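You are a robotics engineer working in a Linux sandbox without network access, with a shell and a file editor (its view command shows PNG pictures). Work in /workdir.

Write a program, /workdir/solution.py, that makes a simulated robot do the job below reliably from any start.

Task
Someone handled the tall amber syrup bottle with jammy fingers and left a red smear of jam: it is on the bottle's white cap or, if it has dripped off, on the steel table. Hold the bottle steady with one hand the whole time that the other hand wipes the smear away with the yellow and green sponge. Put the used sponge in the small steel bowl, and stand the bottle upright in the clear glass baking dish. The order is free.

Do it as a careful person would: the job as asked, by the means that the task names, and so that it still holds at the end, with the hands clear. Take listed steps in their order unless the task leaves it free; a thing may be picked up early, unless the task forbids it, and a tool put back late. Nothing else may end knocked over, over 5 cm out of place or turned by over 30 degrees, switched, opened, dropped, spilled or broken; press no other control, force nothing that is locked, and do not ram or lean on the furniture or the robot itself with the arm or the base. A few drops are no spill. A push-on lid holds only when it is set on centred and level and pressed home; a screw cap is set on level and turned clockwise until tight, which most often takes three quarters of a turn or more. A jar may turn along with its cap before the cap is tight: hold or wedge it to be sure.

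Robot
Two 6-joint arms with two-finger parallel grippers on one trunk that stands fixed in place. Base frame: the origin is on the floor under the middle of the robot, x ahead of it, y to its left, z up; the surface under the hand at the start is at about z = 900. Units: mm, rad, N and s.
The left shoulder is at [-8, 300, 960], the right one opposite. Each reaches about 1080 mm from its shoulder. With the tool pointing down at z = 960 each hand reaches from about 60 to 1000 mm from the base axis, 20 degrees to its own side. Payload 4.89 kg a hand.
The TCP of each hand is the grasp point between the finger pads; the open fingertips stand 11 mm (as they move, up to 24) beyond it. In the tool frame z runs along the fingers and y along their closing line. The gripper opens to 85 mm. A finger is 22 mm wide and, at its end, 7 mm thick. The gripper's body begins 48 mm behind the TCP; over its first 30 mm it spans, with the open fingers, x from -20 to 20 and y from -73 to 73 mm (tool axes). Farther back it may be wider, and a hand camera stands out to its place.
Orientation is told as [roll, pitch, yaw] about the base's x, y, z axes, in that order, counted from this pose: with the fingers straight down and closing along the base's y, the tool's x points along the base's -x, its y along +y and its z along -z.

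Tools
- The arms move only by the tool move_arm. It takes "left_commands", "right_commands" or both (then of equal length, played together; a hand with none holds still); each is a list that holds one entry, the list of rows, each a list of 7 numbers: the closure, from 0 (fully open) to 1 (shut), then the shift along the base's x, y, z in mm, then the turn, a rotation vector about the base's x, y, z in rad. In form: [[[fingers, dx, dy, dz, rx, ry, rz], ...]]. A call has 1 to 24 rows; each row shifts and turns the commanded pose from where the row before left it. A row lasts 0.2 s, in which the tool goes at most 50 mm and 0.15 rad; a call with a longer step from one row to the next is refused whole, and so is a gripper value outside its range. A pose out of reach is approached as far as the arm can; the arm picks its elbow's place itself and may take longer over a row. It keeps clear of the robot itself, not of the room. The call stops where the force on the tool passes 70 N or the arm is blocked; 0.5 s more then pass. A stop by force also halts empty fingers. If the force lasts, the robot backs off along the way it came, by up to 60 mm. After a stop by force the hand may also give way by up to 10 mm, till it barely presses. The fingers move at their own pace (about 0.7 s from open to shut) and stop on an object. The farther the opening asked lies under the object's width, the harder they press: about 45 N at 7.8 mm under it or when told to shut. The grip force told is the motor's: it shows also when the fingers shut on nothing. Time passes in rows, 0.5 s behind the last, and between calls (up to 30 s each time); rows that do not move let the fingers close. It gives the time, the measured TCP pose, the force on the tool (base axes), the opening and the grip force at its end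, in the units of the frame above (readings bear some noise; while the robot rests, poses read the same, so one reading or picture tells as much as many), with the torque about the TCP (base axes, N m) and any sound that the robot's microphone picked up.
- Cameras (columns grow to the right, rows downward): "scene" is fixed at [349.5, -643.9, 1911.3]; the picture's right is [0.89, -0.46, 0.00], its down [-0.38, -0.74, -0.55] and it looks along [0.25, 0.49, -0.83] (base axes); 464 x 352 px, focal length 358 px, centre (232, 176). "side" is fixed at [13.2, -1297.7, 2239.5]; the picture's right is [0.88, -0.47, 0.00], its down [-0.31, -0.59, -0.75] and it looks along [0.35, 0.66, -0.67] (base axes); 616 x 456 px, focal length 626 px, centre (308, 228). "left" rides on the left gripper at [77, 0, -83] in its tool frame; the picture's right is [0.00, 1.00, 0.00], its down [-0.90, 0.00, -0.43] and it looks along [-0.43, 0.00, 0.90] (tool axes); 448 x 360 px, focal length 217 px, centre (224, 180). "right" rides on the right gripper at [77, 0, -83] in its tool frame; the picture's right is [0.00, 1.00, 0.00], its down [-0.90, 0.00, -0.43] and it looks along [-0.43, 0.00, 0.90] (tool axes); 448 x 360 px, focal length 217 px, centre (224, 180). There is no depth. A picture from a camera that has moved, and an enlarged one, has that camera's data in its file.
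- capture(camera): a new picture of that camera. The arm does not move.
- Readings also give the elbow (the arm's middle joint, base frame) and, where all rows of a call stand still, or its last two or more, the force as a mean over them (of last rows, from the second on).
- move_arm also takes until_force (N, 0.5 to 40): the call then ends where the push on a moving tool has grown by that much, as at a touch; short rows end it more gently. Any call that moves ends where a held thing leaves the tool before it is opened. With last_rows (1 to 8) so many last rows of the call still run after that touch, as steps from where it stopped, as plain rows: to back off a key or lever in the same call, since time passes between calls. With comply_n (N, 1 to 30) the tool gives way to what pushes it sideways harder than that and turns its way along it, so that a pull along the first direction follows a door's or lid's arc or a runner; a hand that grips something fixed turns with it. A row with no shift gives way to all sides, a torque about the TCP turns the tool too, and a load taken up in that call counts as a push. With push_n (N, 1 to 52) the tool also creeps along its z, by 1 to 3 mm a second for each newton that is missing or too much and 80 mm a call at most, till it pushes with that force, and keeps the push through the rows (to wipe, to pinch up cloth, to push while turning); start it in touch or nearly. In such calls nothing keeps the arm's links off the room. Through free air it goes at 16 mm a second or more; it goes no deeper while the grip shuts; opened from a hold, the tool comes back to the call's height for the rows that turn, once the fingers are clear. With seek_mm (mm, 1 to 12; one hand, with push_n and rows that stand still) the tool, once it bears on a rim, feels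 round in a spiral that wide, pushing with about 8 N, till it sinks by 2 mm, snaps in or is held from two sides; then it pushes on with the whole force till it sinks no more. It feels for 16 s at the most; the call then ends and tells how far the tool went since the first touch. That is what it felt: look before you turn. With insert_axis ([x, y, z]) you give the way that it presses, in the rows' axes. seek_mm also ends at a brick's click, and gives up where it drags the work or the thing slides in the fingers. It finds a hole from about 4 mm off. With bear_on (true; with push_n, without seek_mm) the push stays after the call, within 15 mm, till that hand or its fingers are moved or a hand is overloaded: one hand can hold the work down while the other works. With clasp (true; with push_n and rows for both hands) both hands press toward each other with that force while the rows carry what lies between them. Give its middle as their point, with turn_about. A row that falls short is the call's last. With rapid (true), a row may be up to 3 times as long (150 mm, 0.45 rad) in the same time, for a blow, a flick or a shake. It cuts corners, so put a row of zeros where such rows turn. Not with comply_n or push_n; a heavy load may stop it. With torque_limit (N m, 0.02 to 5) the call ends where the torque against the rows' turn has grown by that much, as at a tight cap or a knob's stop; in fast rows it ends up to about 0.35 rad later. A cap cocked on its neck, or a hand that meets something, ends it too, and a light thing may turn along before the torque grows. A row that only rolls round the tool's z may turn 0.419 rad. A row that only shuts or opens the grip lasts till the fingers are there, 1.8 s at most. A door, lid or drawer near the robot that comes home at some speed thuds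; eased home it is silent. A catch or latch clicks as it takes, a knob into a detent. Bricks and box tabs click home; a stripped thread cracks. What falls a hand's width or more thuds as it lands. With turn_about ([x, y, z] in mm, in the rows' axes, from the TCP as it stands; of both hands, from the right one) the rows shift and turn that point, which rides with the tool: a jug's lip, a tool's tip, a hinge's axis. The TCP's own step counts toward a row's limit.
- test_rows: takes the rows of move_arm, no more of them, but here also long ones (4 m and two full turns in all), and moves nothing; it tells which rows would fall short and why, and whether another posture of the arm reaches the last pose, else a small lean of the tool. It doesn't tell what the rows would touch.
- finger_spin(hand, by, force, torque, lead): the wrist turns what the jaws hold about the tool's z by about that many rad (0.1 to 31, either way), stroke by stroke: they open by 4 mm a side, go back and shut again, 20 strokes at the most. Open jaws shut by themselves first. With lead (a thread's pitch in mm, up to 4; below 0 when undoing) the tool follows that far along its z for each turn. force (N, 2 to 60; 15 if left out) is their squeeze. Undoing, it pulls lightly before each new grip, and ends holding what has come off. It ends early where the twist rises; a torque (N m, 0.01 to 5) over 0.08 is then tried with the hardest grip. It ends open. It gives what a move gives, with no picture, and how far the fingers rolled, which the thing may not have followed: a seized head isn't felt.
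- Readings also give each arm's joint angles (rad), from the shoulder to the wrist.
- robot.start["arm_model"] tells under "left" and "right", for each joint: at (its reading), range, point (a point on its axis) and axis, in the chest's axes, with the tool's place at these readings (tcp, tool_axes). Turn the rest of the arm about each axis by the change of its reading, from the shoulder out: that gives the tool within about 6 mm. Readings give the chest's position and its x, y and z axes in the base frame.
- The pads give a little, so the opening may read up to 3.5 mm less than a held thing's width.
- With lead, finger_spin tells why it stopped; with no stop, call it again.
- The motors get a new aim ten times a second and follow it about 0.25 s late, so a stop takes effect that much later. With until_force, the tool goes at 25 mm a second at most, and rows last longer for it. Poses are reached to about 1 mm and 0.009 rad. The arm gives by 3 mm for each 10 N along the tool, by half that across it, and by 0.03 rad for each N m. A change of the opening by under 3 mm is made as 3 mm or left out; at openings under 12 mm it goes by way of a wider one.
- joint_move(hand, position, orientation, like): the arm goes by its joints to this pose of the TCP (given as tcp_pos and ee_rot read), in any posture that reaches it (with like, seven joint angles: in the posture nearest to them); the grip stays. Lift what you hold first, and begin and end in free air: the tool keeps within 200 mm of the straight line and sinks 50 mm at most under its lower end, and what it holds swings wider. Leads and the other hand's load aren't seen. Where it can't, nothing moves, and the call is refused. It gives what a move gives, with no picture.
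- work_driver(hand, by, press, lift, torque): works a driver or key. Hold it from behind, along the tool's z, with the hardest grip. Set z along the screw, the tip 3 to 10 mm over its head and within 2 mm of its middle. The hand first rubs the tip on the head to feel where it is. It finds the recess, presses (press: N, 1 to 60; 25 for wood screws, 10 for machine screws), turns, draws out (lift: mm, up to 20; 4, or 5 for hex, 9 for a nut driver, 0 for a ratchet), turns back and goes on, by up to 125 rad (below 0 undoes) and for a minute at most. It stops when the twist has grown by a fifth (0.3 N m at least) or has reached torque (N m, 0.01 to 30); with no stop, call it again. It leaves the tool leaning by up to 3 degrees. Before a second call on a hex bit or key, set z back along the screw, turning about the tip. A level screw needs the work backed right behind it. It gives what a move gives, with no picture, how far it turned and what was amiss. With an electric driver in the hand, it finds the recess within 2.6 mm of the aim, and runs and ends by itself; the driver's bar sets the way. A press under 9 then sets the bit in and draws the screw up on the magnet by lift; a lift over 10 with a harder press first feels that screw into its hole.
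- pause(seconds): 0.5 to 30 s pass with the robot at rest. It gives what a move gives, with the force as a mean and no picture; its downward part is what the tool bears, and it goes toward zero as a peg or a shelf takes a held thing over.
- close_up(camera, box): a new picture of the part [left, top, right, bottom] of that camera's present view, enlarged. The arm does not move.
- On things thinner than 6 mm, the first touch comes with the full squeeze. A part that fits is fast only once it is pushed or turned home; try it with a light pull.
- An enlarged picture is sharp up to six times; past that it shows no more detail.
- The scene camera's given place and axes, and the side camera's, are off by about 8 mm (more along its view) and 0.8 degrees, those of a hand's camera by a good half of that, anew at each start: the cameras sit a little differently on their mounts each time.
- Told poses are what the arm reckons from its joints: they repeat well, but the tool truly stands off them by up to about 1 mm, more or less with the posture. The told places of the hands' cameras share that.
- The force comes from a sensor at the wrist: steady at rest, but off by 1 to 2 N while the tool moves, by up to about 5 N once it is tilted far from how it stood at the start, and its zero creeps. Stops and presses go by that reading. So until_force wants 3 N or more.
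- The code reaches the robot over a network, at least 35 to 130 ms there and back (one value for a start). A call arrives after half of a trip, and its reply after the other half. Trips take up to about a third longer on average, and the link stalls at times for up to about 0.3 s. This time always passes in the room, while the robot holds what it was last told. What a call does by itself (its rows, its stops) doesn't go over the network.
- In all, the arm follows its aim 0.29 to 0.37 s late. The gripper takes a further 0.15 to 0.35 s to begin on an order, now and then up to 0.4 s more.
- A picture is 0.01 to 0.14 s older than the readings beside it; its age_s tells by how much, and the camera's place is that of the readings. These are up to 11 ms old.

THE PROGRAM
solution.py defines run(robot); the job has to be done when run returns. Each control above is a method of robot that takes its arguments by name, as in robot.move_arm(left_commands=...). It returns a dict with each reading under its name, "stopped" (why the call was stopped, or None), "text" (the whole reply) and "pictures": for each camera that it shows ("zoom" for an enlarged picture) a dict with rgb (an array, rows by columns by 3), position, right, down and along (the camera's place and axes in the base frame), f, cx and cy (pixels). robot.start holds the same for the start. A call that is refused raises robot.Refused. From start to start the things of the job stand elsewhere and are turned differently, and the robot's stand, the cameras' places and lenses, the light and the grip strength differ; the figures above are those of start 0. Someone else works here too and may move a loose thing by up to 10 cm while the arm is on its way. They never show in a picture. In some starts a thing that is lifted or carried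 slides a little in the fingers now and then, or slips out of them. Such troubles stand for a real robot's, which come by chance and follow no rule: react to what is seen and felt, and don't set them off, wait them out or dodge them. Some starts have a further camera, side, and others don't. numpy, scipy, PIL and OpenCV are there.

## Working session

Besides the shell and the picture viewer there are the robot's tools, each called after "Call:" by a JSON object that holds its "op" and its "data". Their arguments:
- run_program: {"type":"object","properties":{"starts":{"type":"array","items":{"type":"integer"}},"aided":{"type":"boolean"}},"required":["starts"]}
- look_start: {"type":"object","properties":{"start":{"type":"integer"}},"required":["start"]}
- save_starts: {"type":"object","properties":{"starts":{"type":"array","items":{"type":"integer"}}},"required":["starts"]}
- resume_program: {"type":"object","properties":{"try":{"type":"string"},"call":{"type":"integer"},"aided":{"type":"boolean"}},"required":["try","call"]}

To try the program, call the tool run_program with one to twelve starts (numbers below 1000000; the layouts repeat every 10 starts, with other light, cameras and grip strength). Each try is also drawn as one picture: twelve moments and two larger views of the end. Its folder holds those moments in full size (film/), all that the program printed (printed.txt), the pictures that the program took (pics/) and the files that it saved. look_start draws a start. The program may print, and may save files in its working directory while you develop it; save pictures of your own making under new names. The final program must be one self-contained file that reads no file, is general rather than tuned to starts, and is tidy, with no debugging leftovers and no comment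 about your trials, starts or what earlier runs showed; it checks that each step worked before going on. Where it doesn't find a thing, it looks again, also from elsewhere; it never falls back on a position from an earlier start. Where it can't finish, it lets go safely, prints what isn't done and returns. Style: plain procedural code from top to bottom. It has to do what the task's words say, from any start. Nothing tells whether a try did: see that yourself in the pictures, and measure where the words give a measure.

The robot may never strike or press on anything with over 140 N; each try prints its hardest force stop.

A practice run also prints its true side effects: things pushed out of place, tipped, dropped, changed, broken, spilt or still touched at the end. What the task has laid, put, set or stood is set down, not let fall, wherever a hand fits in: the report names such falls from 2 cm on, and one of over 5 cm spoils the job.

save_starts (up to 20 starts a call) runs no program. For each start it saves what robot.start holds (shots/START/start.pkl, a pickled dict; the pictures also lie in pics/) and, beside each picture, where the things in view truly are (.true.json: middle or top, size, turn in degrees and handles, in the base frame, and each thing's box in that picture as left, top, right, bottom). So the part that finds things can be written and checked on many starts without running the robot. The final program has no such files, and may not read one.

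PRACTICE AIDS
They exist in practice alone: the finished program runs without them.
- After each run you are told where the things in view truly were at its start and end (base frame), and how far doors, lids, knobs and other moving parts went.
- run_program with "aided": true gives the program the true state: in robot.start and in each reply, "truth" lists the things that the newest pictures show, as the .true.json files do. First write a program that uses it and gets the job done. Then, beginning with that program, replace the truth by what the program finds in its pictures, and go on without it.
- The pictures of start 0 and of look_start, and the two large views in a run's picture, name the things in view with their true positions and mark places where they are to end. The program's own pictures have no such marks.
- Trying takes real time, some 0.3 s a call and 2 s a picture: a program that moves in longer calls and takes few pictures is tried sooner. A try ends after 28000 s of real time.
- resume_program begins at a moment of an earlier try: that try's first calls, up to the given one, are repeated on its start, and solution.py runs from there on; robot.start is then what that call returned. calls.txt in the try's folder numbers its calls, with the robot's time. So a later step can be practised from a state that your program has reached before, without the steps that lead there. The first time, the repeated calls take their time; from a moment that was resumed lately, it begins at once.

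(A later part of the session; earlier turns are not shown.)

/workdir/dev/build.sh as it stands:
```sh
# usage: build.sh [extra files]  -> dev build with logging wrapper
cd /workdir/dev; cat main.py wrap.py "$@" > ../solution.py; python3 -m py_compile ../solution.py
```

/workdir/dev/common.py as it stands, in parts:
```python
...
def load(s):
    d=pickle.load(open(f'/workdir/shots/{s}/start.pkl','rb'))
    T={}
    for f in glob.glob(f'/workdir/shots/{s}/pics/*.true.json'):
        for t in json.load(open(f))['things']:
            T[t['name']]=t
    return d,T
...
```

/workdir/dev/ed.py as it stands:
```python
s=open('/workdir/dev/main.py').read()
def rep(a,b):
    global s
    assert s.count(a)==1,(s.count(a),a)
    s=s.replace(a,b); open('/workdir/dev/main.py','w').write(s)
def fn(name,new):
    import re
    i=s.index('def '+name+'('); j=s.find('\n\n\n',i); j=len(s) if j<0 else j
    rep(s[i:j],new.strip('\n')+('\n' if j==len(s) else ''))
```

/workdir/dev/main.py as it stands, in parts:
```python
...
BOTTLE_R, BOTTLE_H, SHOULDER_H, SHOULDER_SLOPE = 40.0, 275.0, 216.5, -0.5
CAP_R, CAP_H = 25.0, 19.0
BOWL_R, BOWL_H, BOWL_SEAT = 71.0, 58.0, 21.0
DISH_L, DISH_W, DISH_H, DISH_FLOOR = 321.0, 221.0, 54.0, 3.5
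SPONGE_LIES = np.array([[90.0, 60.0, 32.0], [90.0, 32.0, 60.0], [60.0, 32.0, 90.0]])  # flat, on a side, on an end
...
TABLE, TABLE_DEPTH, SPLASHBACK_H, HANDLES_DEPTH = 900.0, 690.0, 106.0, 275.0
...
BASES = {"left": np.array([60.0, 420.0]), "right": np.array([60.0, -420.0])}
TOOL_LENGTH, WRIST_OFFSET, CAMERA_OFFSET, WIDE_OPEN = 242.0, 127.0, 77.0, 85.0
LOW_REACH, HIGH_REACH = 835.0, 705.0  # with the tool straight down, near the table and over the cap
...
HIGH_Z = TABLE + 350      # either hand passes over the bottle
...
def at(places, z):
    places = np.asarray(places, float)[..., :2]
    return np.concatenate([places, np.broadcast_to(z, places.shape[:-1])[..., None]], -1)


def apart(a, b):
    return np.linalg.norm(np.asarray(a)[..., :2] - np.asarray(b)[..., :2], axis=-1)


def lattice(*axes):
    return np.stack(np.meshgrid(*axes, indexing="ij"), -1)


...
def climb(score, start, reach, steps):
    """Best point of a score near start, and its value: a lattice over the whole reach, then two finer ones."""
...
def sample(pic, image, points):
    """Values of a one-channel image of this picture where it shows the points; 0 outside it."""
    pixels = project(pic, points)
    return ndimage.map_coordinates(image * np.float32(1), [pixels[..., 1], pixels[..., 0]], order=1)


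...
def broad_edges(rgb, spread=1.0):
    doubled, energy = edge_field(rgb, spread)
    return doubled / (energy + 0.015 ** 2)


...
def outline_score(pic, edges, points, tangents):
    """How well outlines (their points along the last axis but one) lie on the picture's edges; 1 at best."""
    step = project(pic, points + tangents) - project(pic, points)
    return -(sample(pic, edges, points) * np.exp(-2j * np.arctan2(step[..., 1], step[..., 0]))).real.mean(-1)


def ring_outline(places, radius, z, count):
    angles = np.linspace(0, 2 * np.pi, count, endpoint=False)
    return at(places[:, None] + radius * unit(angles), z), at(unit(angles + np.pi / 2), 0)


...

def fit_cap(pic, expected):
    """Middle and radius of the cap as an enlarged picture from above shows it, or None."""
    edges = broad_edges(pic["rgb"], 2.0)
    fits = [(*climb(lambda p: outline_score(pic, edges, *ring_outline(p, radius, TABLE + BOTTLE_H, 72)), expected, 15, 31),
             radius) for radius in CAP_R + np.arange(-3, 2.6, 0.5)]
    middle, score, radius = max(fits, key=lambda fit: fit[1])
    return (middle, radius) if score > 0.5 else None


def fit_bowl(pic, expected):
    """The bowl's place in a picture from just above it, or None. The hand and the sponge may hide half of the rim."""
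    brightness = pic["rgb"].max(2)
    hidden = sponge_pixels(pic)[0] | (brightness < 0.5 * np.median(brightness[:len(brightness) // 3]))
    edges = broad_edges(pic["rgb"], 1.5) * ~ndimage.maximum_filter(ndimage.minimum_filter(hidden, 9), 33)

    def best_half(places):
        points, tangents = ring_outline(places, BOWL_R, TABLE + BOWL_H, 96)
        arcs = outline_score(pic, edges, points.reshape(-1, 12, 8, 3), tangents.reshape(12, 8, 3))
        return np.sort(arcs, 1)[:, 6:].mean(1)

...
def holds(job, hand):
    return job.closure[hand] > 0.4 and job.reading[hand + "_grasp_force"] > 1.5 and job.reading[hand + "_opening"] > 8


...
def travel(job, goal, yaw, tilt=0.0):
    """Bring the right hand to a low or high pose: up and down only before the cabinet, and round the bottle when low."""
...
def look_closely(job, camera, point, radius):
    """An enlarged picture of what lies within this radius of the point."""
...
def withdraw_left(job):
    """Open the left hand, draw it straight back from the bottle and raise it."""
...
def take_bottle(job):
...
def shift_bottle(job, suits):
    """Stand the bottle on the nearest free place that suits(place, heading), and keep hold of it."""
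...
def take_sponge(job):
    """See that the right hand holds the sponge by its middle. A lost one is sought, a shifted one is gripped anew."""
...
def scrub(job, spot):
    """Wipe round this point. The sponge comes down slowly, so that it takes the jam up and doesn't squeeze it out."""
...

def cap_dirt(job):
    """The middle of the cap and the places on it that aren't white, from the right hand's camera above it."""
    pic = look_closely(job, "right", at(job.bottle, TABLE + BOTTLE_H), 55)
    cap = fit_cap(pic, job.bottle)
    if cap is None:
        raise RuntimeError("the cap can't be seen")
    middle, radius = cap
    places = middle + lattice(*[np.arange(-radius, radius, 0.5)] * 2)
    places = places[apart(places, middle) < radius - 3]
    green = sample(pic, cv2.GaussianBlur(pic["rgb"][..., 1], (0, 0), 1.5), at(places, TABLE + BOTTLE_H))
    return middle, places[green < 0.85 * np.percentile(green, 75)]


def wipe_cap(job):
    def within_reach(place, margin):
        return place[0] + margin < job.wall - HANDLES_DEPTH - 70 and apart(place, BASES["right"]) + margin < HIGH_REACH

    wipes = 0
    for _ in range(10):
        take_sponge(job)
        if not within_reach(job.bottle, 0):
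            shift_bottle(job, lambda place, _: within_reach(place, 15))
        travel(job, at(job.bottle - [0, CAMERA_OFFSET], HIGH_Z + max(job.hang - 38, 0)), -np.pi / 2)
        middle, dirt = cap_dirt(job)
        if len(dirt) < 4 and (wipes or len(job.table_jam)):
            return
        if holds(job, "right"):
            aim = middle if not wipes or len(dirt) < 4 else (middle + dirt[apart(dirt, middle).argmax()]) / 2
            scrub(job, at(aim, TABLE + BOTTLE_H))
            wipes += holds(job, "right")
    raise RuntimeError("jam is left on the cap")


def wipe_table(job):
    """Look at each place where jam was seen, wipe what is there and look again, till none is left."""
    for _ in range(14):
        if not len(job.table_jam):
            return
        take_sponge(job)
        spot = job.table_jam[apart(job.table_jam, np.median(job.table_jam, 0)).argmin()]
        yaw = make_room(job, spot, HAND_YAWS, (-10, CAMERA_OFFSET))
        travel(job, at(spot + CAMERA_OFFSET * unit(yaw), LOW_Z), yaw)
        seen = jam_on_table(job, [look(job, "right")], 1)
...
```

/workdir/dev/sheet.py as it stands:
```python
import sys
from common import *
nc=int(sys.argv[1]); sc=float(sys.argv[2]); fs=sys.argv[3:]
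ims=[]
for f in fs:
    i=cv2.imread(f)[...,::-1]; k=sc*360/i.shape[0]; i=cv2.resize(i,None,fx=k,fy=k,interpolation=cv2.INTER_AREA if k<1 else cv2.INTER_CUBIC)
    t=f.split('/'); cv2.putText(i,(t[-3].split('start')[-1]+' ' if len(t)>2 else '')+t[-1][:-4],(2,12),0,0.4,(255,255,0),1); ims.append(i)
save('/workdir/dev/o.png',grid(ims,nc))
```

View /workdir/dev/o.png

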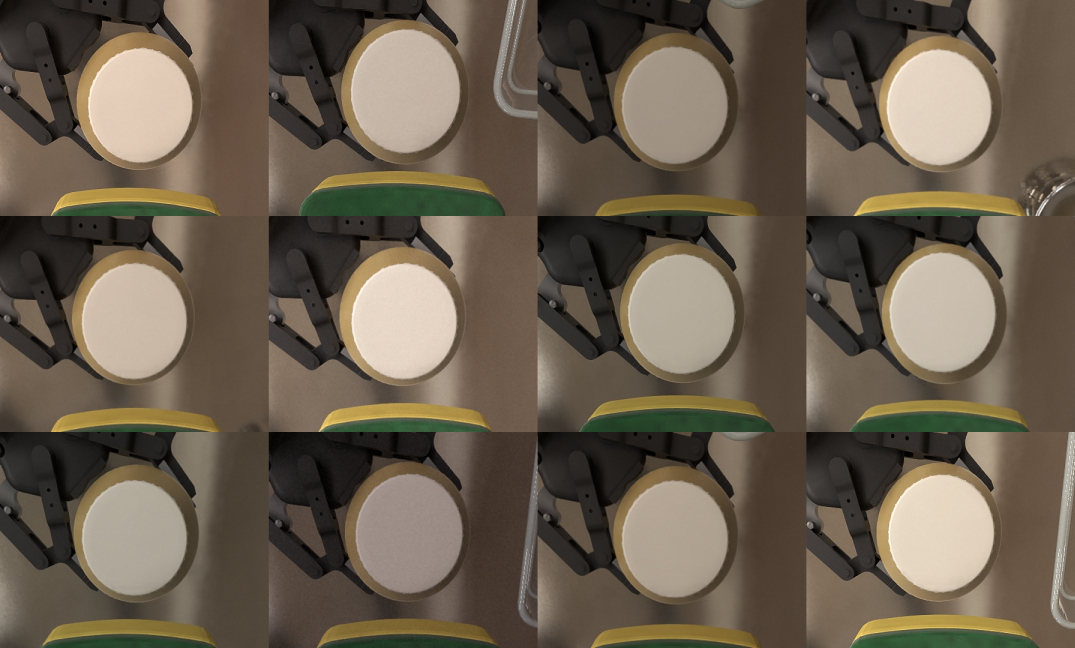

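```bash
cd /workdir/dev && python3 - <<'E'
from ed import *
fn('fit_cap','''
def fit_cap(pic, expected):
    """Middle and radius of the cap as an enlarged picture from above shows it, or None."""
    edges, fits = broad_edges(pic["rgb"], 2.0), []
    for radius in CAP_R + np.arange(-3.5, 2.6, 0.5):
        middle, score = climb(lambda p: outline_score(pic, edges, *ring_outline(p, radius, TABLE + BOTTLE_H, 72)),
                              expected, 15, 31)
        fits.append((score, radius, middle))
    score, radius, middle = max(fits)
    return (middle, radius) if score > 0.5 else None


def cap_dirt(pic, middle, radius):
    """The places on the cap that aren't white."""
    places = middle + lattice(*[np.arange(-radius, radius, 0.5)] * 2)
    places = places[apart(places, middle) < radius - 2]
    green = sample(pic, cv2.GaussianBlur(pic["rgb"][..., 1], (0, 0), 1.5), at(places, TABLE + BOTTLE_H))
    return places[green < 0.85 * np.percentile(green, 75)]
''')
import ed
i=ed.s.index('def cap_dirt(job)'); j=ed.s.index('def wipe_cap')
rep(ed.s[i:j],'')
fn('wipe_cap','''
def wipe_cap(job):
    """Look at the cap from above, wipe it and look again, till it is white."""
    def within_reach(place, margin):
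        return place[0] + margin < job.wall - HANDLES_DEPTH - 70 and apart(place, BASES["right"]) + margin < HIGH_REACH

    wipes, aside = 0, 0
    for _ in range(10):
        take_sponge(job)
        if not holds(job, "left"):
            withdraw_left(job)
            take_bottle(job)
        if not within_reach(job.bottle, 0):
            shift_bottle(job, lambda place, _: within_reach(place, 15))
        travel(job, at(job.bottle - [aside, CAMERA_OFFSET], HIGH_Z + max(job.hang - 38, 0)), -np.pi / 2)
        pic = look_closely(job, "right", at(job.bottle, TABLE + BOTTLE_H), 55)
        cap = fit_cap(pic, job.bottle)
        if cap is None:
            aside = (aside + 20) % 60
            continue
        middle, dirt = cap[0], cap_dirt(pic, *cap)
        if len(dirt) < 4 and (wipes or len(job.table_jam)):
            return
        if holds(job, "right"):
            aim = middle if not wipes or len(dirt) < 4 else (middle + dirt[apart(dirt, middle).argmax()]) / 2
            scrub(job, at(aim, TABLE + BOTTLE_H))
            wipes += holds(job, "right")
    raise RuntimeError("the cap wasn't seen clean")
''')
E
grep -n "def wipe_cap" -A34 main.py; python3 -m pyflakes main.py 2>&1 | head; awk 'length>125' main.py | wc -l
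```

```text
836:def wipe_cap(job):
837-    """Look at the cap from above, wipe it and look again, till it is white."""
838-    def within_reach(place, margin):
839-        return place[0] + margin < job.wall - HANDLES_DEPTH - 70 and apart(place, BASES["right"]) + margin < HIGH_REACH
840-
841-    wipes, aside = 0, 0
842-    for _ in range(10):
843-        take_sponge(job)
844-        if not holds(job, "left"):
845-            withdraw_left(job)
846-            take_bottle(job)
847-        if not within_reach(job.bottle, 0):
848-            shift_bottle(job, lambda place, _: within_reach(place, 15))
849-        travel(job, at(job.bottle - [aside, CAMERA_OFFSET], HIGH_Z + max(job.hang - 38, 0)), -np.pi / 2)
850-        pic = look_closely(job, "right", at(job.bottle, TABLE + BOTTLE_H), 55)
851-        cap = fit_cap(pic, job.bottle)
852-        if cap is None:
853-            aside = (aside + 20) % 60
854-            continue
855-        middle, dirt = cap[0], cap_dirt(pic, *cap)
856-        if len(dirt) < 4 and (wipes or len(job.table_jam)):
857-            return
858-        if holds(job, "right"):
859-            aim = middle if not wipes or len(dirt) < 4 else (middle + dirt[apart(dirt, middle).argmax()]) / 2
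860-            scrub(job, at(aim, TABLE + BOTTLE_H))
861-            wipes += holds(job, "right")
862-    raise RuntimeError("the cap wasn't seen clean")
863-
864-
865-def wipe_table(job):
866-    """Look at each place where jam was seen, wipe what is there and look again, till none is left."""
867-    for _ in range(14):
868-        if not len(job.table_jam):
869-            return
870-        take_sponge(job)
python3.13: No module named pyflakes
0
```

```bash
cd /workdir/dev && python3 - <<'E'
from ed import *
rep('''        take_sponge(job)
        if not holds(job, "left"):
            withdraw_left(job)
            take_bottle(job)
        if not within''','''        take_sponge(job)
        if not within''')
E
python3 - <<'E'
import ast,re
s=open('/workdir/dev/main.py').read()
t=ast.parse(s)
names=set()
for n in t.body:
    if isinstance(n,ast.FunctionDef): names.add(n.name)
    if isinstance(n,ast.Assign):
        for x in ast.walk(n.targets[0]):
            if isinstance(x,ast.Name): names.add(x.id)
for n in sorted(names):
    if len(re.findall(r'\b'+n+r'\b',s))<2: print('unused',n)
import builtins
for f in t.body:
    if isinstance(f,ast.FunctionDef):
        st={x.id for x in ast.walk(f) if isinstance(x,ast.Name) and isinstance(x.ctx,ast.Store)}|{a.arg for a in ast.walk(f) if isinstance(a,ast.arg)}|{x.name for x in ast.walk(f) if isinstance(x,(ast.FunctionDef,ast.ExceptHandler))}
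        ld={x.id for x in ast.walk(f) if isinstance(x,ast.Name) and isinstance(x.ctx,ast.Load)}
        u=st-ld-{'_',f.name}; m=ld-st-names-set(dir(builtins))-{'np','cv2','ndimage','fftconvolve','Rotation','SimpleNamespace'}
        if u or m: print(f.name,'unused',u,'missing',m)
E
cat scen.py; echo ------; cat hooks.py; echo -----; cat wrap.py
```

```text
unused DISH_FLOOR
import sys,os
from common import *
sc=eval(sys.argv[1]); out={}
for s,v in sc.items():
    if s is None: out[None]=v; continue
    d=load(s)[0]; out[(round(d['left_tcp_pos'][0]),round(d['right_tcp_pos'][0]),round(d['left_tcp_pos'][1]))]=v
open('/workdir/dev/_scen.py','w').write('\n_SCEN='+repr(out)+'\n')
os.system('sh /workdir/dev/build.sh hooks.py _scen.py'); print(list(sc))
------


_S=SimpleNamespace(name=None,n=0,done=False,job=None)
def _setup(p):
    key=(round(p.start['left_tcp_pos'][0]),round(p.start['right_tcp_pos'][0]),round(p.start['left_tcp_pos'][1]))
    _S.name,*_S.args=_SCEN.get(key,_SCEN.get(None,('none',))); print('scenario',_S.name,_S.args)
    g=globals();sv=g['survey']
    def survey(job):
        _S.job=job
        if _S.name=='noside' or 'noside' in _S.args: job.fixed_cameras=['scene']
        sv(job)
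        if _S.name=='early':
            for n,o in _S.args[0].items():
                v=getattr(job,n).copy(); v[:2]+=o; setattr(job,n,v)
        if _S.name=='late':
            for n,(o,cnt) in _S.args[0].items():
                setattr(job,n,getattr(job,n)+o)
                def mk(fn,o=o,left=[cnt],n=n):
                    def f(pic,place,*a):
                        if left[0]<=0: return fn(pic,place,*a)
                        left[0]-=1; r=fn(pic,place-o,*a)
                        return r if r is None else (r[0]+o,*r[1:]) if n=='sponge' else r+o
                    return f
                g['fit_'+n]=mk(g['fit_'+n])
    g['survey']=survey
def _before(s,name,k,fs):
    if _S.name=='drop' and name=='move_arm' and not _S.done:
        hand,within,tag,count=_S.args[:4]
        if within in fs and fs[-1]==tag and hand+'_commands' in k and _S.job.closure[hand]>0.4:
            _S.n+=1
            if _S.n==count:
                _S.done=True; s.txt.append('   !! DROP')
                s.r.move_arm(**{hand+'_commands':[[[0,0,0,0,0,0,0]]]})
                s.r.move_arm(**{hand+'_commands':[[[_S.job.closure[hand],0,0,0,0,0,0]]]})
_setup0=_setup
def _setup(p):
    _setup0(p); g=globals()
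    if _S.name=='table':
        pts=lattice(np.arange(-16,17,0.3),np.arange(-16,17,0.3)).reshape(-1,2)
        _S.jam=pts[(pts[:,0]/16)**2+(pts[:,1]/10)**2<1]+_S.args[0]
        g['jam_on_cap']=lambda *a: False
    if _S.name=='specks':
        sv=g['survey']
        def survey(job):
            job.fixed_cameras=['scene']; sv(job); job.table_jam=np.vstack([job.table_jam,[_S.args[0]]])
        g['survey']=survey
def _after(s,name,k,fs,r):
    if _S.name=='table':
        for c,p in r.get('pictures',{}).items():
            q=placed(_S.job,k['camera'],p) if k['camera'] in _S.job.camera_error else p
            uv=np.round(project(q,at(_S.jam,902))).astype(int); h,w=p['rgb'].shape[:2]
            uv=uv[(uv>=0).all(1)&(uv[:,0]<w)&(uv[:,1]<h)]
            g_,y_=sponge_pixels(p); ok=~(g_|y_|(p['rgb'].max(2)<55))[uv[:,1],uv[:,0]]
            p['rgb']=p['rgb'].copy(); p['rgb'][uv[ok,1],uv[ok,0]]=(115,25,28)
        if name=='move_arm' and 'push_n' in k and r['right_tcp_pos'][2]<945:
            d=at(_S.jam-r['right_tcp_pos'][:2],0)@tool_axes(_S.job,'right')
            _S.jam=_S.jam[(abs(d[:,0])>35)|(abs(d[:,1])>20)]; s.txt.append(f'   !! jam left {len(_S.jam)}')
_setup1=_setup
def _setup(p):
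    _setup1(p); g=globals()
    if _S.name=='shove':
        sv=g['survey']
        def survey(job):
            sv(job); old=job.bottle; take_bottle(job); h=job.heading
            lower_bottle(job,carry_bottle(job,np.array(_S.args[0],float))); withdraw_left(job)
            job.bottle=old; p.txt.append('   !! SHOVED')
        g['survey']=survey
-----


# ======== development wrapper ========
import sys, pickle, traceback
_run = run
class _Proxy:
    def __init__(s, r):
        s.r=r; s.start=r.start; s.Refused=r.Refused; s.txt=[]; s.log=[]; s.T={}; s.st=r.start; s.k=set(r.start); s.truth(r.start,'start')
        for c,p in r.start['pictures'].items(): s.log.append(('start',c,p,dict(s.T),s.light()))
    def light(s): return {k:v for k,v in s.st.items() if k not in('pictures','text','arm_model')}
    def truth(s,r,tag):
        for t in r.get('truth') or []:
            n=t['name'].split()[-1]
            if n in s.T and np.linalg.norm(np.subtract(s.T[n]['centre'],t['centre']))>1.5:
                h={'sponge':'right','bottle':'left'}.get(n);rel=np.subtract(t['centre'],s.st[h+'_tcp_pos']) if h else [999]
                s.txt.append(f"   * {n} -> {t['centre']} {t.get('tilt','')}"+(f" rel {np.round(rel).astype(int).tolist()}" if np.linalg.norm(rel)<150 else ''))
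            s.T[n]=t
    def __getattr__(s,name):
        def f(**k):
            fs=[x.name for x in traceback.extract_stack()[:-1]];fs=fs[fs.index('attempt')+1:] if 'attempt' in fs else fs[-1:]
            fs=[x for x in fs if x not in('send','glide','move','look','settle')];tag=fs[-1] if fs else '?'
            _before(s,name,k,fs)
            r=getattr(s.r,name)(**k)
            _after(s,name,k,fs,r)
            if 'time_s' in r:
                s.st=r
                extra=[(a,r[a]) for a in r if a not in s.k and not any(w in a for w in('allow','mean','stopped','so far'))]
                if name!='pause' or extra:
                    h=k.get('hand') or ('left' if 'left_commands' in k else 'right')
                    s.txt.append(' '.join(map(str,[r['time_s'],tag,h[0],(r['stopped'] or '-')[:110],*[r[h+a] for a in['_tcp_pos','_contact_force','_opening','_grasp_force']],extra])))
            for c,p in r.get('pictures',{}).items():
                s.truth(r,tag); s.log.append((tag,k['camera'] if c!='zoom' else 'zoom',p,dict(s.T),s.light()))
            return r
        return f
def _before(s,name,k,fs): pass
def _after(s,name,k,fs,r): pass
def _trace(p,name):
    g=globals();fn=g[name]
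    def f(*a,**k):
        r=fn(*a,**k)
        o=(r[0],len(r[1])) if name=='cap_dirt' else (len(r),r.mean(0) if len(r) else '') if name=='jam_on_table' else r
        with np.printoptions(precision=1,suppress=True,legacy='1.25'): p.txt.append(f"   > {name} {a[1] if name=='locate' else ''} {round(o,2) if isinstance(o,float) else o}".replace('array',''))
        return r
    g[name]=f
def run(robot):
    p=_Proxy(robot)
    for n in 'locate fit_bottle fit_bowl fit_sponge fit_splashback bottle_slide cap_dirt jam_on_table jam_on_cap make_room lower_bottle sponge_shift'.split():
        if n in globals(): _trace(p,n)
    _setup(p)
    try: _run(p)
    finally:
        pickle.dump(p.log,open('log.pkl','wb')); open('log.txt','w').write('\n'.join(p.txt)+'\n')
def _setup(p): pass
```

```bash
cd /workdir/dev && python3 - <<'E'
from ed import *
rep('DISH_L, DISH_W, DISH_H, DISH_FLOOR = 321.0, 221.0, 54.0, 3.5','DISH_L, DISH_W, DISH_H = 321.0, 221.0, 54.0')
E
sed -i "s/o=(r\[0\],len(r\[1\])) if name=='cap_dirt'/o=len(r) if name=='cap_dirt'/; s/bottle_slide cap_dirt/bottle_slide fit_cap cap_dirt/" wrap.py
cp main.py ../solution.py; python3 -m py_compile ../solution.py
```

```text
(no output)
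```

Call:
{"op": "run_program", "data": {"starts": [2001,2002,2003,2004,2005,2006,2007,2008,2009,2010,2011,2012], "aided": false}}

```text
start 2001: the program ran to its end; ended at 272 s after 161 calls; force stops 0; side effects: none; picture: runs/018_start2001/film.png
truly, at the start (base frame, mm): corn syrup bottle middle [555.0, -13.0, 1037.0], turned -40.0 degrees; bench sponge middle [649.0, -307.0, 916.0]; prep bowl middle [745.0, -158.0, 930.0], turned 173.0 degrees; glass baking dish middle [695.0, 266.0, 928.0], turned 178.0 degrees
truly, at the end (base frame, mm): corn syrup bottle middle [698.0, 264.0, 1040.0], turned -12.0 degrees; bench sponge middle [744.0, -157.0, 938.0]; prep bowl middle [745.0, -158.0, 930.0], turned 173.0 degrees; glass baking dish middle [695.0, 266.0, 928.0], turned 178.0 degrees; coffee filter pack middle [785.0, 535.0, 964.0], turned 0.0 degrees
truly, parts that move: wall cabinet right door turns from 0 (shut) to 100 (open) degrees: 0 at the start, 0 to 0 on the way, 0 at the end
Done: the smear is wiped away, the sponge lies in the bowl and the bottle stands in the dish.

start 2002: the program ran to its end; ended at 274 s after 155 calls; force stops 0; side effects: none; picture: runs/018_start2002/film.png
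truly, at the start (base frame, mm): corn syrup bottle middle [529.0, 8.0, 1037.0], turned 58.0 degrees; bench sponge middle [598.0, -391.0, 916.0]; prep bowl middle [744.0, -435.0, 930.0], turned -109.0 degrees; glass baking dish middle [746.0, 258.0, 928.0], turned -97.0 degrees
truly, at the end (base frame, mm): corn syrup bottle middle [752.0, 255.0, 1040.0], turned 85.0 degrees; bench sponge middle [744.0, -434.0, 938.0]; prep bowl middle [744.0, -435.0, 930.0], turned -109.0 degrees; glass baking dish middle [746.0, 258.0, 928.0], turned -97.0 degrees; coffee filter pack middle [785.0, 535.0, 964.0], turned 0.0 degrees
truly, parts that move: wall cabinet right door turns from 0 (shut) to 100 (open) degrees: 0 at the start, 0 to 0 on the way, 0 at the end
Done: the smear is wiped away, the sponge lies in the bowl and the bottle stands in the dish.

start 2003: the program ran to its end; ended at 259 s after 157 calls; force stops 0; side effects: none; picture: runs/018_start2003/film.png
truly, at the start (base frame, mm): corn syrup bottle middle [607.0, 4.0, 1037.0], turned -14.0 degrees; bench sponge middle [578.0, -264.0, 916.0]; prep bowl middle [849.0, -218.0, 930.0], turned -75.0 degrees; glass baking dish middle [733.0, 280.0, 928.0], turned -5.0 degrees
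truly, at the end (base frame, mm): corn syrup bottle middle [742.0, 283.0, 1040.0], turned 12.0 degrees; bench sponge middle [848.0, -217.0, 938.0]; prep bowl middle [848.0, -218.0, 930.0], turned -75.0 degrees; glass baking dish middle [733.0, 280.0, 928.0], turned -5.0 degrees; coffee filter pack middle [835.0, 535.0, 964.0], turned 0.0 degrees
truly, parts that move: wall cabinet right door turns from 0 (shut) to 100 (open) degrees: 0 at the start, 0 to 0 on the way, 0 at the end
Done: the smear is wiped away, the sponge lies in the bowl and the bottle stands in the dish.

start 2004: the program ran to its end; ended at 276 s after 156 calls; force stops 0; side effects: none; picture: runs/018_start2004/film.png
truly, at the start (base frame, mm): corn syrup bottle middle [544.0, 35.0, 1037.0], turned -59.0 degrees; bench sponge middle [439.0, -115.0, 916.0]; prep bowl middle [731.0, -262.0, 930.0], turned -94.0 degrees; glass baking dish middle [677.0, 299.0, 928.0], turned 76.0 degrees
truly, at the end (base frame, mm): corn syrup bottle middle [679.0, 295.0, 1040.0], turned -33.0 degrees; bench sponge middle [730.0, -261.0, 937.0]; prep bowl middle [731.0, -262.0, 930.0], turned -94.0 degrees; glass baking dish middle [677.0, 299.0, 928.0], turned 76.0 degrees
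truly, parts that move: wall cabinet right door turns from 0 (shut) to 100 (open) degrees: 0 at the start, 0 to 0 on the way, 0 at the end
Done: the smear is wiped away, the sponge lies in the bowl and the bottle stands in the dish.

start 2005: the program ran to its end; ended at 304 s after 179 calls; force stops 0; side effects: none; picture: runs/018_start2005/film.png
truly, at the start (base frame, mm): corn syrup bottle middle [537.0, -18.0, 1037.0], turned 57.0 degrees; bench sponge middle [804.0, -233.0, 916.0]; prep bowl middle [672.0, -480.0, 930.0], turned -47.0 degrees; glass baking dish middle [654.0, 249.0, 928.0], turned 156.0 degrees
truly, at the end (base frame, mm): corn syrup bottle middle [652.0, 247.0, 1040.0], turned 84.0 degrees; bench sponge middle [671.0, -480.0, 938.0]; prep bowl middle [672.0, -480.0, 930.0], turned -47.0 degrees; glass baking dish middle [654.0, 249.0, 928.0], turned 156.0 degrees
truly, parts that move: wall cabinet right door turns from 0 (shut) to 100 (open) degrees: 0 at the start, 0 to 0 on the way, 0 at the end
Done: the smear is wiped away, the sponge lies in the bowl and the bottle stands in the dish.

start 2006: the program ran to its end; ended at 268 s after 166 calls; force stops 0; side effects: none; picture: runs/018_start2006/film.png
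truly, at the start (base frame, mm): corn syrup bottle middle [489.0, -19.0, 1037.0], turned 142.0 degrees; bench sponge middle [345.0, -197.0, 916.0]; prep bowl middle [573.0, -303.0, 930.0], turned 114.0 degrees; glass baking dish middle [734.0, 223.0, 928.0], turned -101.0 degrees
truly, at the end (base frame, mm): corn syrup bottle middle [737.0, 222.0, 1040.0], turned 173.0 degrees; bench sponge middle [572.0, -302.0, 937.0]; prep bowl middle [573.0, -303.0, 930.0], turned 114.0 degrees; glass baking dish middle [734.0, 223.0, 928.0], turned -101.0 degrees; coffee filter pack middle [735.0, 535.0, 964.0], turned 0.0 degrees
truly, parts that move: wall cabinet right door turns from 0 (shut) to 100 (open) degrees: 0 at the start, 0 to 0 on the way, 0 at the end
Done: the smear is wiped away, the sponge lies in the bowl and the bottle stands in the dish.

start 2007: the program ran to its end; ended at 322 s after 198 calls; force stops 0; side effects: none; picture: runs/018_start2007/film.png
truly, at the start (base frame, mm): corn syrup bottle middle [540.0, 50.0, 1037.0], turned -90.0 degrees; bench sponge middle [562.0, -88.0, 916.0]; prep bowl middle [766.0, -270.0, 930.0], turned 47.0 degrees; glass baking dish middle [764.0, 192.0, 928.0], turned -95.0 degrees
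truly, at the end (base frame, mm): corn syrup bottle middle [772.0, 189.0, 1040.0], turned -63.0 degrees; bench sponge middle [765.0, -270.0, 938.0]; prep bowl middle [766.0, -270.0, 930.0], turned 47.0 degrees; glass baking dish middle [764.0, 192.0, 928.0], turned -95.0 degrees
truly, parts that move: wall cabinet right door turns from 0 (shut) to 100 (open) degrees: 0 at the start, 0 to 0 on the way, 0 at the end
Done: the smear is wiped away, the sponge lies in the bowl and the bottle stands in the dish.

start 2008: the program ran to its end; ended at 283 s after 159 calls; force stops 0; side effects: none; picture: runs/018_start2008/film.png
truly, at the start (base frame, mm): corn syrup bottle middle [472.0, -5.0, 1037.0], turned 32.0 degrees; bench sponge middle [731.0, -153.0, 916.0]; prep bowl middle [798.0, -325.0, 930.0], turned -92.0 degrees; glass baking dish middle [615.0, 266.0, 928.0], turned -94.0 degrees
truly, at the end (base frame, mm): corn syrup bottle middle [605.0, 264.0, 1040.0], turned 74.0 degrees; bench sponge middle [743.0, -285.0, 937.0]; prep bowl middle [743.0, -285.0, 930.0], turned -93.0 degrees; glass baking dish middle [615.0, 266.0, 928.0], turned -94.0 degrees
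truly, parts that move: wall cabinet right door turns from 0 (shut) to 100 (open) degrees: 0 at the start, 0 to 0 on the way, 0 at the end
Done: the smear is wiped away, the sponge lies in the bowl and the bottle stands in the dish.

start 2009: the program ran to its end; ended at 261 s after 156 calls; force stops 0; side effects: none; picture: runs/018_start2009/film.png
truly, at the start (base frame, mm): corn syrup bottle middle [478.0, -14.0, 1037.0], turned 34.0 degrees; bench sponge middle [490.0, -166.0, 916.0]; prep bowl middle [535.0, -495.0, 930.0], turned 49.0 degrees; glass baking dish middle [635.0, 232.0, 928.0], turned -159.0 degrees
truly, at the end (base frame, mm): corn syrup bottle middle [625.0, 228.0, 1040.0], turned 66.0 degrees; bench sponge middle [534.0, -499.0, 942.0]; prep bowl middle [535.0, -493.0, 930.0], turned 49.0 degrees; glass baking dish middle [635.0, 232.0, 928.0], turned -159.0 degrees
truly, parts that move: wall cabinet right door turns from 0 (shut) to 100 (open) degrees: 0 at the start, 0 to 0 on the way, 0 at the end
Done: the smear is wiped away, the sponge lies in the bowl and the bottle stands in the dish.

start 2010: the program ran to its end; ended at 264 s after 148 calls; force stops 0; side effects: none; picture: runs/018_start2010/film.png
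truly, at the start (base frame, mm): corn syrup bottle middle [540.0, 0.0, 1037.0], turned -90.0 degrees; bench sponge middle [745.0, -285.0, 916.0]; prep bowl middle [528.0, -461.0, 930.0], turned 49.0 degrees; glass baking dish middle [789.0, 68.0, 928.0], turned 93.0 degrees
truly, at the end (base frame, mm): corn syrup bottle middle [796.0, 76.0, 1040.0], turned -71.0 degrees; bench sponge middle [528.0, -460.0, 937.0]; prep bowl middle [528.0, -461.0, 930.0], turned 49.0 degrees; glass baking dish middle [789.0, 68.0, 928.0], turned 93.0 degrees
truly, parts that move: wall cabinet right door turns from 0 (shut) to 100 (open) degrees: 0 at the start, 0 to 0 on the way, 0 at the end
Done: the smear is wiped away, the sponge lies in the bowl and the bottle stands in the dish.

start 2011: the program ran to its end; ended at 269 s after 155 calls; force stops 0; side effects: none; picture: runs/018_start2011/film.png
truly, at the start (base frame, mm): corn syrup bottle middle [555.0, -13.0, 1037.0], turned -40.0 degrees; bench sponge middle [649.0, -307.0, 916.0]; prep bowl middle [745.0, -158.0, 930.0], turned 173.0 degrees; glass baking dish middle [695.0, 266.0, 928.0], turned 178.0 degrees
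truly, at the end (base frame, mm): corn syrup bottle middle [684.0, 269.0, 1040.0], turned -14.0 degrees; bench sponge middle [744.0, -157.0, 938.0]; prep bowl middle [744.0, -158.0, 930.0], turned 173.0 degrees; glass baking dish middle [695.0, 266.0, 928.0], turned 178.0 degrees; coffee filter pack middle [785.0, 535.0, 964.0], turned 0.0 degrees
truly, parts that move: wall cabinet right door turns from 0 (shut) to 100 (open) degrees: 0 at the start, 0 to 0 on the way, 0 at the end
Done: the smear is wiped away, the sponge lies in the bowl and the bottle stands in the dish.

start 2012: the program ran to its end; ended at 272 s after 151 calls; force stops 0; side effects: none; picture: runs/018_start2012/film.png
truly, at the start (base frame, mm): corn syrup bottle middle [529.0, 8.0, 1037.0], turned 58.0 degrees; bench sponge middle [598.0, -391.0, 916.0]; prep bowl middle [744.0, -435.0, 930.0], turned -109.0 degrees; glass baking dish middle [746.0, 258.0, 928.0], turned -97.0 degrees
truly, at the end (base frame, mm): corn syrup bottle middle [745.0, 259.0, 1040.0], turned 85.0 degrees; bench sponge middle [744.0, -433.0, 938.0]; prep bowl middle [744.0, -435.0, 930.0], turned -109.0 degrees; glass baking dish middle [746.0, 258.0, 928.0], turned -97.0 degrees; coffee filter pack middle [785.0, 535.0, 964.0], turned 0.0 degrees
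truly, parts that move: wall cabinet right door turns from 0 (shut) to 100 (open) degrees: 0 at the start, 0 to 0 on the way, 0 at the end
Done: the smear is wiped away, the sponge lies in the bowl and the bottle stands in the dish.
```

```bash
cd /workdir; ls runs/018_start2001 runs/018_start2001/film; ls runs/018_start2001/pics | head -80 | tr '\n' ' '; echo; for r in runs/018_*; do echo $r $(ls $r/pics/*zoom*.png | xargs -n1 basename); done; head -20 runs/018_start2005/calls.txt | cut -c1-200; cd dev; python3 sheet.py 6 0.5 ../runs/018_*/pics/*zoom*.png
```

```text
runs/018_start2001:
calls.txt
film
film.png
pics
printed.txt
solution.py

runs/018_start2001/film:
00_0s.png
01_11s.png
02_41s.png
03_61s.png
04_80s.png
05_99s.png
06_126s.png
07_154s.png
08_177s.png
09_214s.png
10_246s.png
11_272s.png
000_left.json 000_left.png 000_right.json 000_right.png 000_scene.json 000_scene.png 000_side.json 000_side.png 004_left.json 004_left.png 007_right.json 007_right.png 011_left.json 011_left.png 014_right.json 014_right.png 015_scene.json 015_scene.png 016_side.json 016_side.png 021_left.json 021_left.png 025_left.json 025_left.png 029_left.json 029_left.png 032_left.json 032_left.png 036_left.json 036_left.png 046_right.json 046_right.png 047_scene.json 047_scene.png 048_side.json 048_side.png 055_right.json 055_right.png 059_right.json 059_right.png 067_right.json 067_right.png 075_right.json 075_right.png 076_zoom.json 076_zoom.png 102_right.json 102_right.png 105_right.json 105_right.png 106_zoom.json 106_zoom.png 110_right.json 110_right.png 111_scene.json 111_scene.png 112_side.json 112_side.png 114_right.json 114_right.png 121_right.json 121_right.png 123_right.json 123_right.png 126_right.json 126_right.png 133_right.json 133_right.png 141_right.json 141_right.png 142_scene.json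 142_scene.png 143_side.json 143_side.png 145_left.json 145_left.png 148_left.json 148_left.png 151_left.json 151_left.png 
runs/018_start2001 076_zoom.png 106_zoom.png
runs/018_start2002 075_zoom.png 104_zoom.png
runs/018_start2003 075_zoom.png 103_zoom.png
runs/018_start2004 081_zoom.png 110_zoom.png
runs/018_start2005 106_zoom.png 135_zoom.png
runs/018_start2006 080_zoom.png 109_zoom.png
runs/018_start2007 082_zoom.png 110_zoom.png
runs/018_start2008 078_zoom.png 107_zoom.png
runs/018_start2009 078_zoom.png 108_zoom.png
runs/018_start2010 075_zoom.png 104_zoom.png
runs/018_start2011 076_zoom.png 105_zoom.png
runs/018_start2012 075_zoom.png 104_zoom.png
1 1.9 s move_arm
2 3.3 s move_arm
3 4.3 s pause
4 4.4 s capture
5 6.2 s pause
6 6.2 s capture
7 8.1 s move_arm
8 9.4 s move_arm
9 10.5 s pause
10 10.5 s capture
11 11.6 s pause
12 11.6 s capture
13 11.7 s capture
14 11.7 s capture
15 25.2 s joint_move
16 26.9 s move_arm
17 27.9 s pause
18 28.0 s capture
19 36.8 s move_arm
20 37.9 s pause
```

View /workdir/dev/o.png

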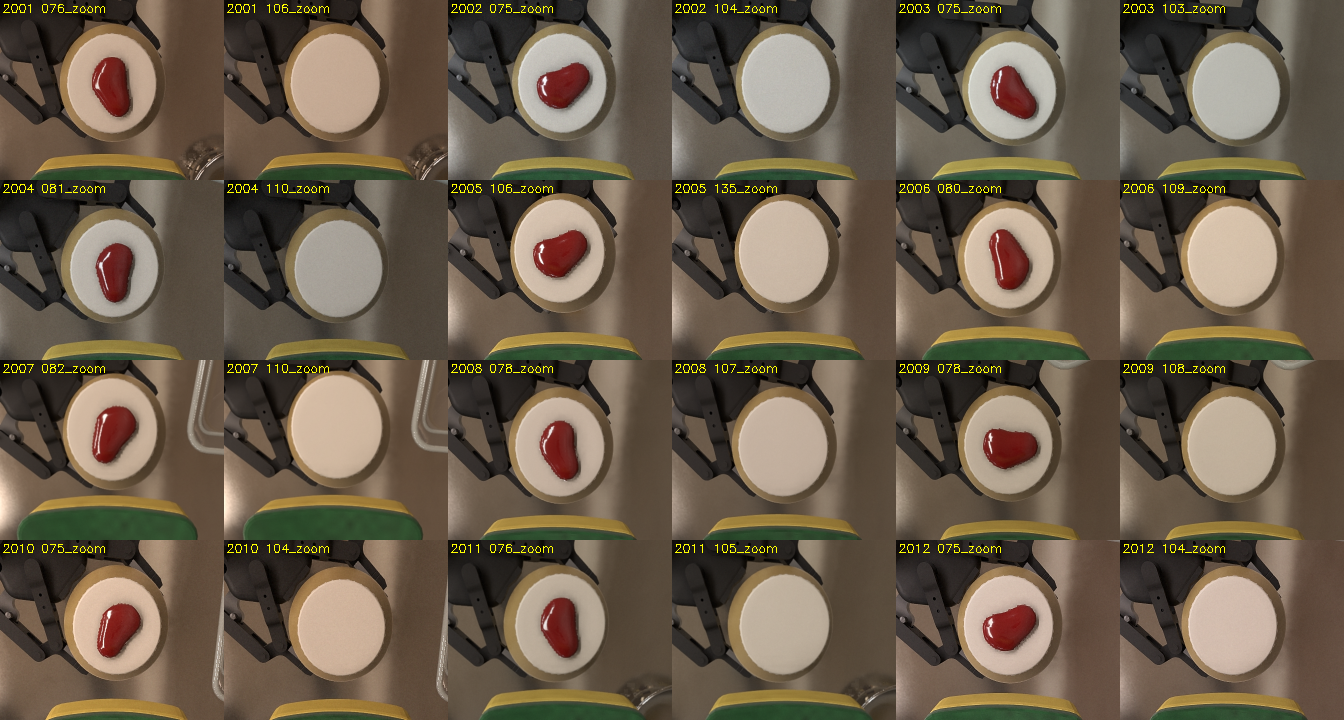

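```bash
cd /workdir && for s in 2005 2007 2008 2006; do echo $s: $(ls runs/018_start$s/pics/*.png | xargs -n1 basename | sed 's/.png//' | tr '\n' ' '); done; python3 -c "
from PIL import Image
print(Image.open('runs/018_start2005/film.png').size, Image.open('runs/018_start2005/film/00_0s.png').size)"
```

```text
2005: 000_left 000_right 000_scene 000_side 004_left 007_right 011_left 014_right 015_scene 016_side 021_left 025_left 029_left 032_left 036_left 043_left 047_left 051_left 055_left 058_left 062_left 072_right 073_scene 074_side 082_right 088_right 097_right 105_right 106_zoom 131_right 134_right 135_zoom 139_right 140_scene 141_side 143_right 148_right 155_right 162_right 163_scene 164_side 166_left 169_left 172_left 175_left 179_left 182_left 185_left 188_left 192_right 193_scene 194_side 196_left 200_left 206_left 208_right 209_scene 210_side
2007: 000_left 000_right 000_scene 000_side 004_left 007_right 011_left 014_right 015_scene 016_side 021_left 025_left 029_left 032_left 036_left 046_right 047_scene 048_side 055_right 061_right 070_right 081_right 082_zoom 105_right 109_right 110_zoom 113_right 114_scene 115_side 117_right 123_right 125_right 128_right 135_right 141_right 142_scene 143_side 145_left 148_left 151_left 159_left 163_left 166_left 169_left 173_left 180_left 184_left 187_left 190_left 194_left 198_left 201_left 205_left 208_left 212_right 213_scene 214_side 216_left 219_left 226_left 228_right 229_scene 230_side
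2008: 000_left 000_right 000_scene 000_side 004_left 007_right 012_left 014_right 015_scene 016_side 021_left 025_left 029_left 032_left 036_left 046_right 047_scene 048_side 056_right 059_right 068_right 077_right 078_zoom 103_right 106_right 107_zoom 111_right 112_scene 113_side 115_right 121_right 123_right 126_right 133_right 139_right 140_scene 141_side 143_left 146_left 149_left 152_left 156_left 159_left 162_left 166_left 169_right 170_scene 171_side 173_left 177_left 183_left 185_right 186_scene 187_side
2006: 000_left 000_right 000_scene 000_side 004_left 007_right 011_left 014_right 015_scene 016_side 021_left 025_left 029_left 032_left 036_left 046_right 047_scene 048_side 056_right 062_right 070_right 079_right 080_zoom 104_right 108_right 109_zoom 112_right 113_scene 114_side 116_right 121_right 124_right 127_right 134_right 141_right 142_scene 143_side 145_left 148_left 151_left 155_left 158_left 162_left 166_left 169_left 172_left 176_right 177_scene 178_side 180_left 184_left 190_left 192_right 193_scene 194_side
(1280, 1000) (640, 400)
```

View /workdir/runs/018_start2005/film.png

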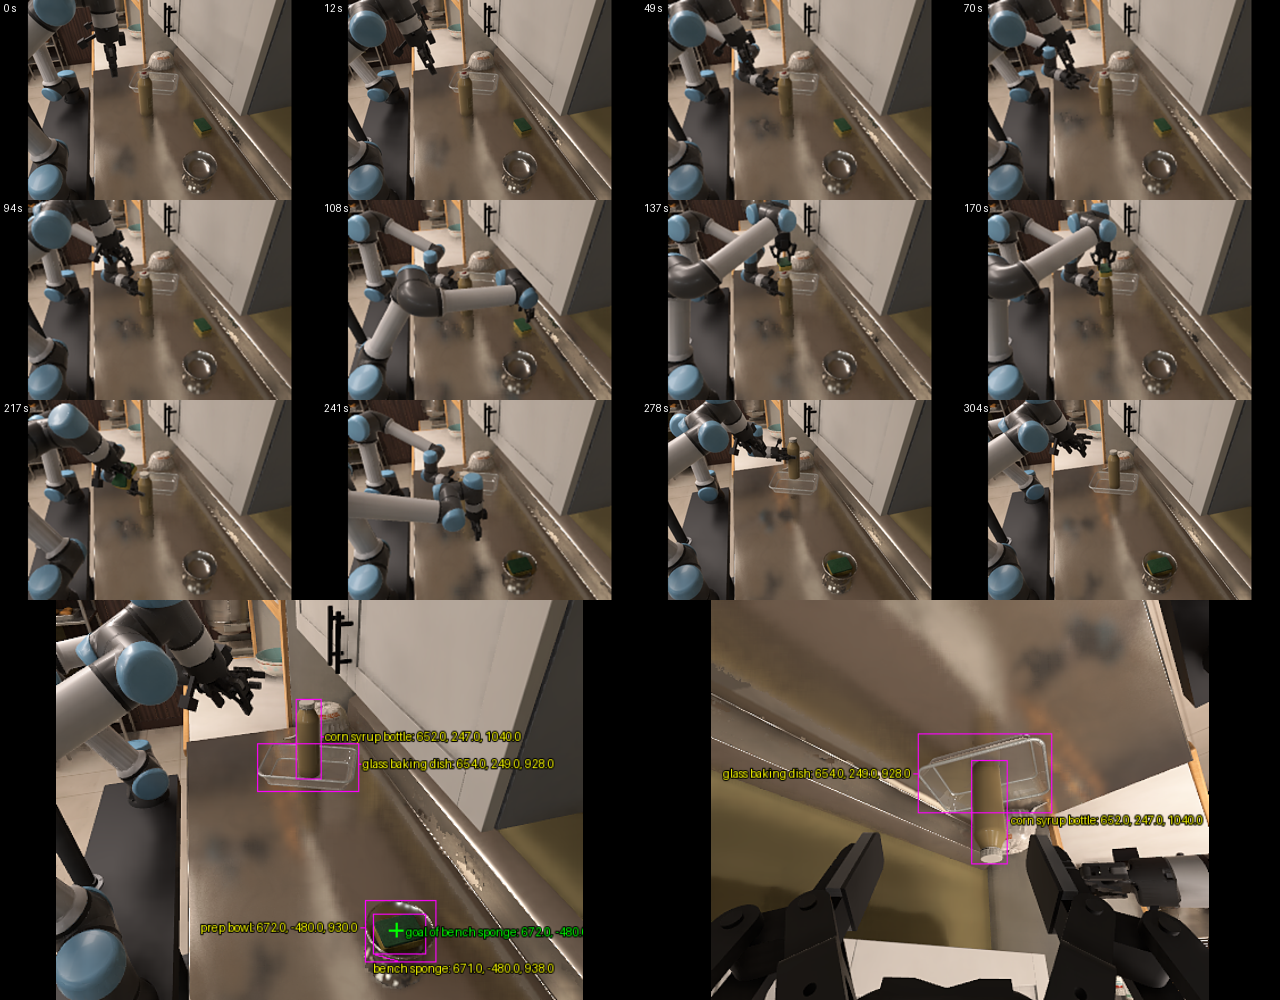

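```bash
cd /workdir && sed -n 19,62p runs/018_start2005/calls.txt | tr '\n' ';'; echo; echo; sed -n 19,42p runs/018_start2001/calls.txt | tr '\n' ';'; echo; cat runs/018_start2005/pics/036_left.json; echo; for n in 021 025 029 032 036 043 047 051 055 058 062; do python3 -c "
import json;d=json.load(open('runs/018_start2005/pics/${n}_left.json'));print('$n',d.get('position'))"; done; cd dev; P=../runs/018_start2005/pics; Q=../runs/018_start2007/pics; python3 sheet.py 4 0.75 $P/032_left.png $P/036_left.png $P/058_left.png $P/062_left.png $Q/145_left.png $Q/148_left.png $Q/151_left.png $Q/159_left.png $Q/180_left.png $Q/184_left.png $Q/187_left.png $Q/219_left.png
```

```text
19 36.8 s move_arm;20 37.9 s pause;21 37.9 s capture;22 41.4 s move_arm;23 42.5 s pause;24 42.5 s capture;25 45.3 s move_arm;26 46.3 s pause;27 46.4 s capture;28 49.3 s move_arm;29 50.3 s pause;30 50.4 s capture;31 52.3 s move_arm;32 53.4 s pause;33 56.0 s move_arm;34 58.3 s move_arm;35 59.3 s pause;36 59.4 s capture;37 60.4 s move_arm;38 61.4 s pause;39 61.5 s capture;40 70.1 s move_arm;41 71.1 s pause;42 71.2 s capture;43 75.0 s move_arm;44 76.0 s pause;45 76.1 s capture;46 79.1 s move_arm;47 80.1 s pause;48 80.2 s capture;49 82.8 s move_arm;50 83.8 s pause;51 83.9 s capture;52 86.4 s move_arm;53 87.4 s pause;54 89.3 s move_arm;55 90.3 s pause;56 92.5 s move_arm;57 94.4 s move_arm;58 95.4 s pause;59 95.5 s capture;60 95.5 s capture;61 95.6 s capture;62 96.5 s move_arm;

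19 35.3 s move_arm;20 36.4 s pause;21 36.4 s capture;22 40.0 s move_arm;23 41.0 s pause;24 41.1 s capture;25 44.1 s move_arm;26 45.2 s pause;27 45.3 s capture;28 48.0 s move_arm;29 49.1 s pause;30 49.1 s capture;31 51.4 s move_arm;32 52.4 s pause;33 54.1 s move_arm;34 55.2 s pause;35 57.6 s move_arm;36 59.5 s move_arm;37 60.5 s pause;38 60.6 s capture;39 60.7 s capture;40 60.7 s capture;41 61.7 s move_arm;42 63.8 s move_arm;
{"position": [458.4, 47.5, 1152.5], "right": [-0.6655, -0.7463, 0.003], "down": [-0.3927, 0.3467, -0.8518], "along": [0.6347, -0.5681, -0.5239], "f": 217.2, "cx": 224.0, "cy": 180.0, "age_s": 0.07}
021 [369.4, 133.0, 1334.8]
025 [370.6, 134.9, 1151.8]
029 [406.1, 99.1, 1151.1]
032 [431.7, 76.7, 1151.7]
036 [458.4, 47.5, 1152.5]
043 [376.8, 120.8, 1335.5]
047 [369.8, 133.6, 1335.2]
051 [370.7, 133.7, 1151.5]
055 [405.3, 98.7, 1152.0]
058 [433.5, 77.2, 1151.9]
062 [452.4, 56.3, 1152.0]
```

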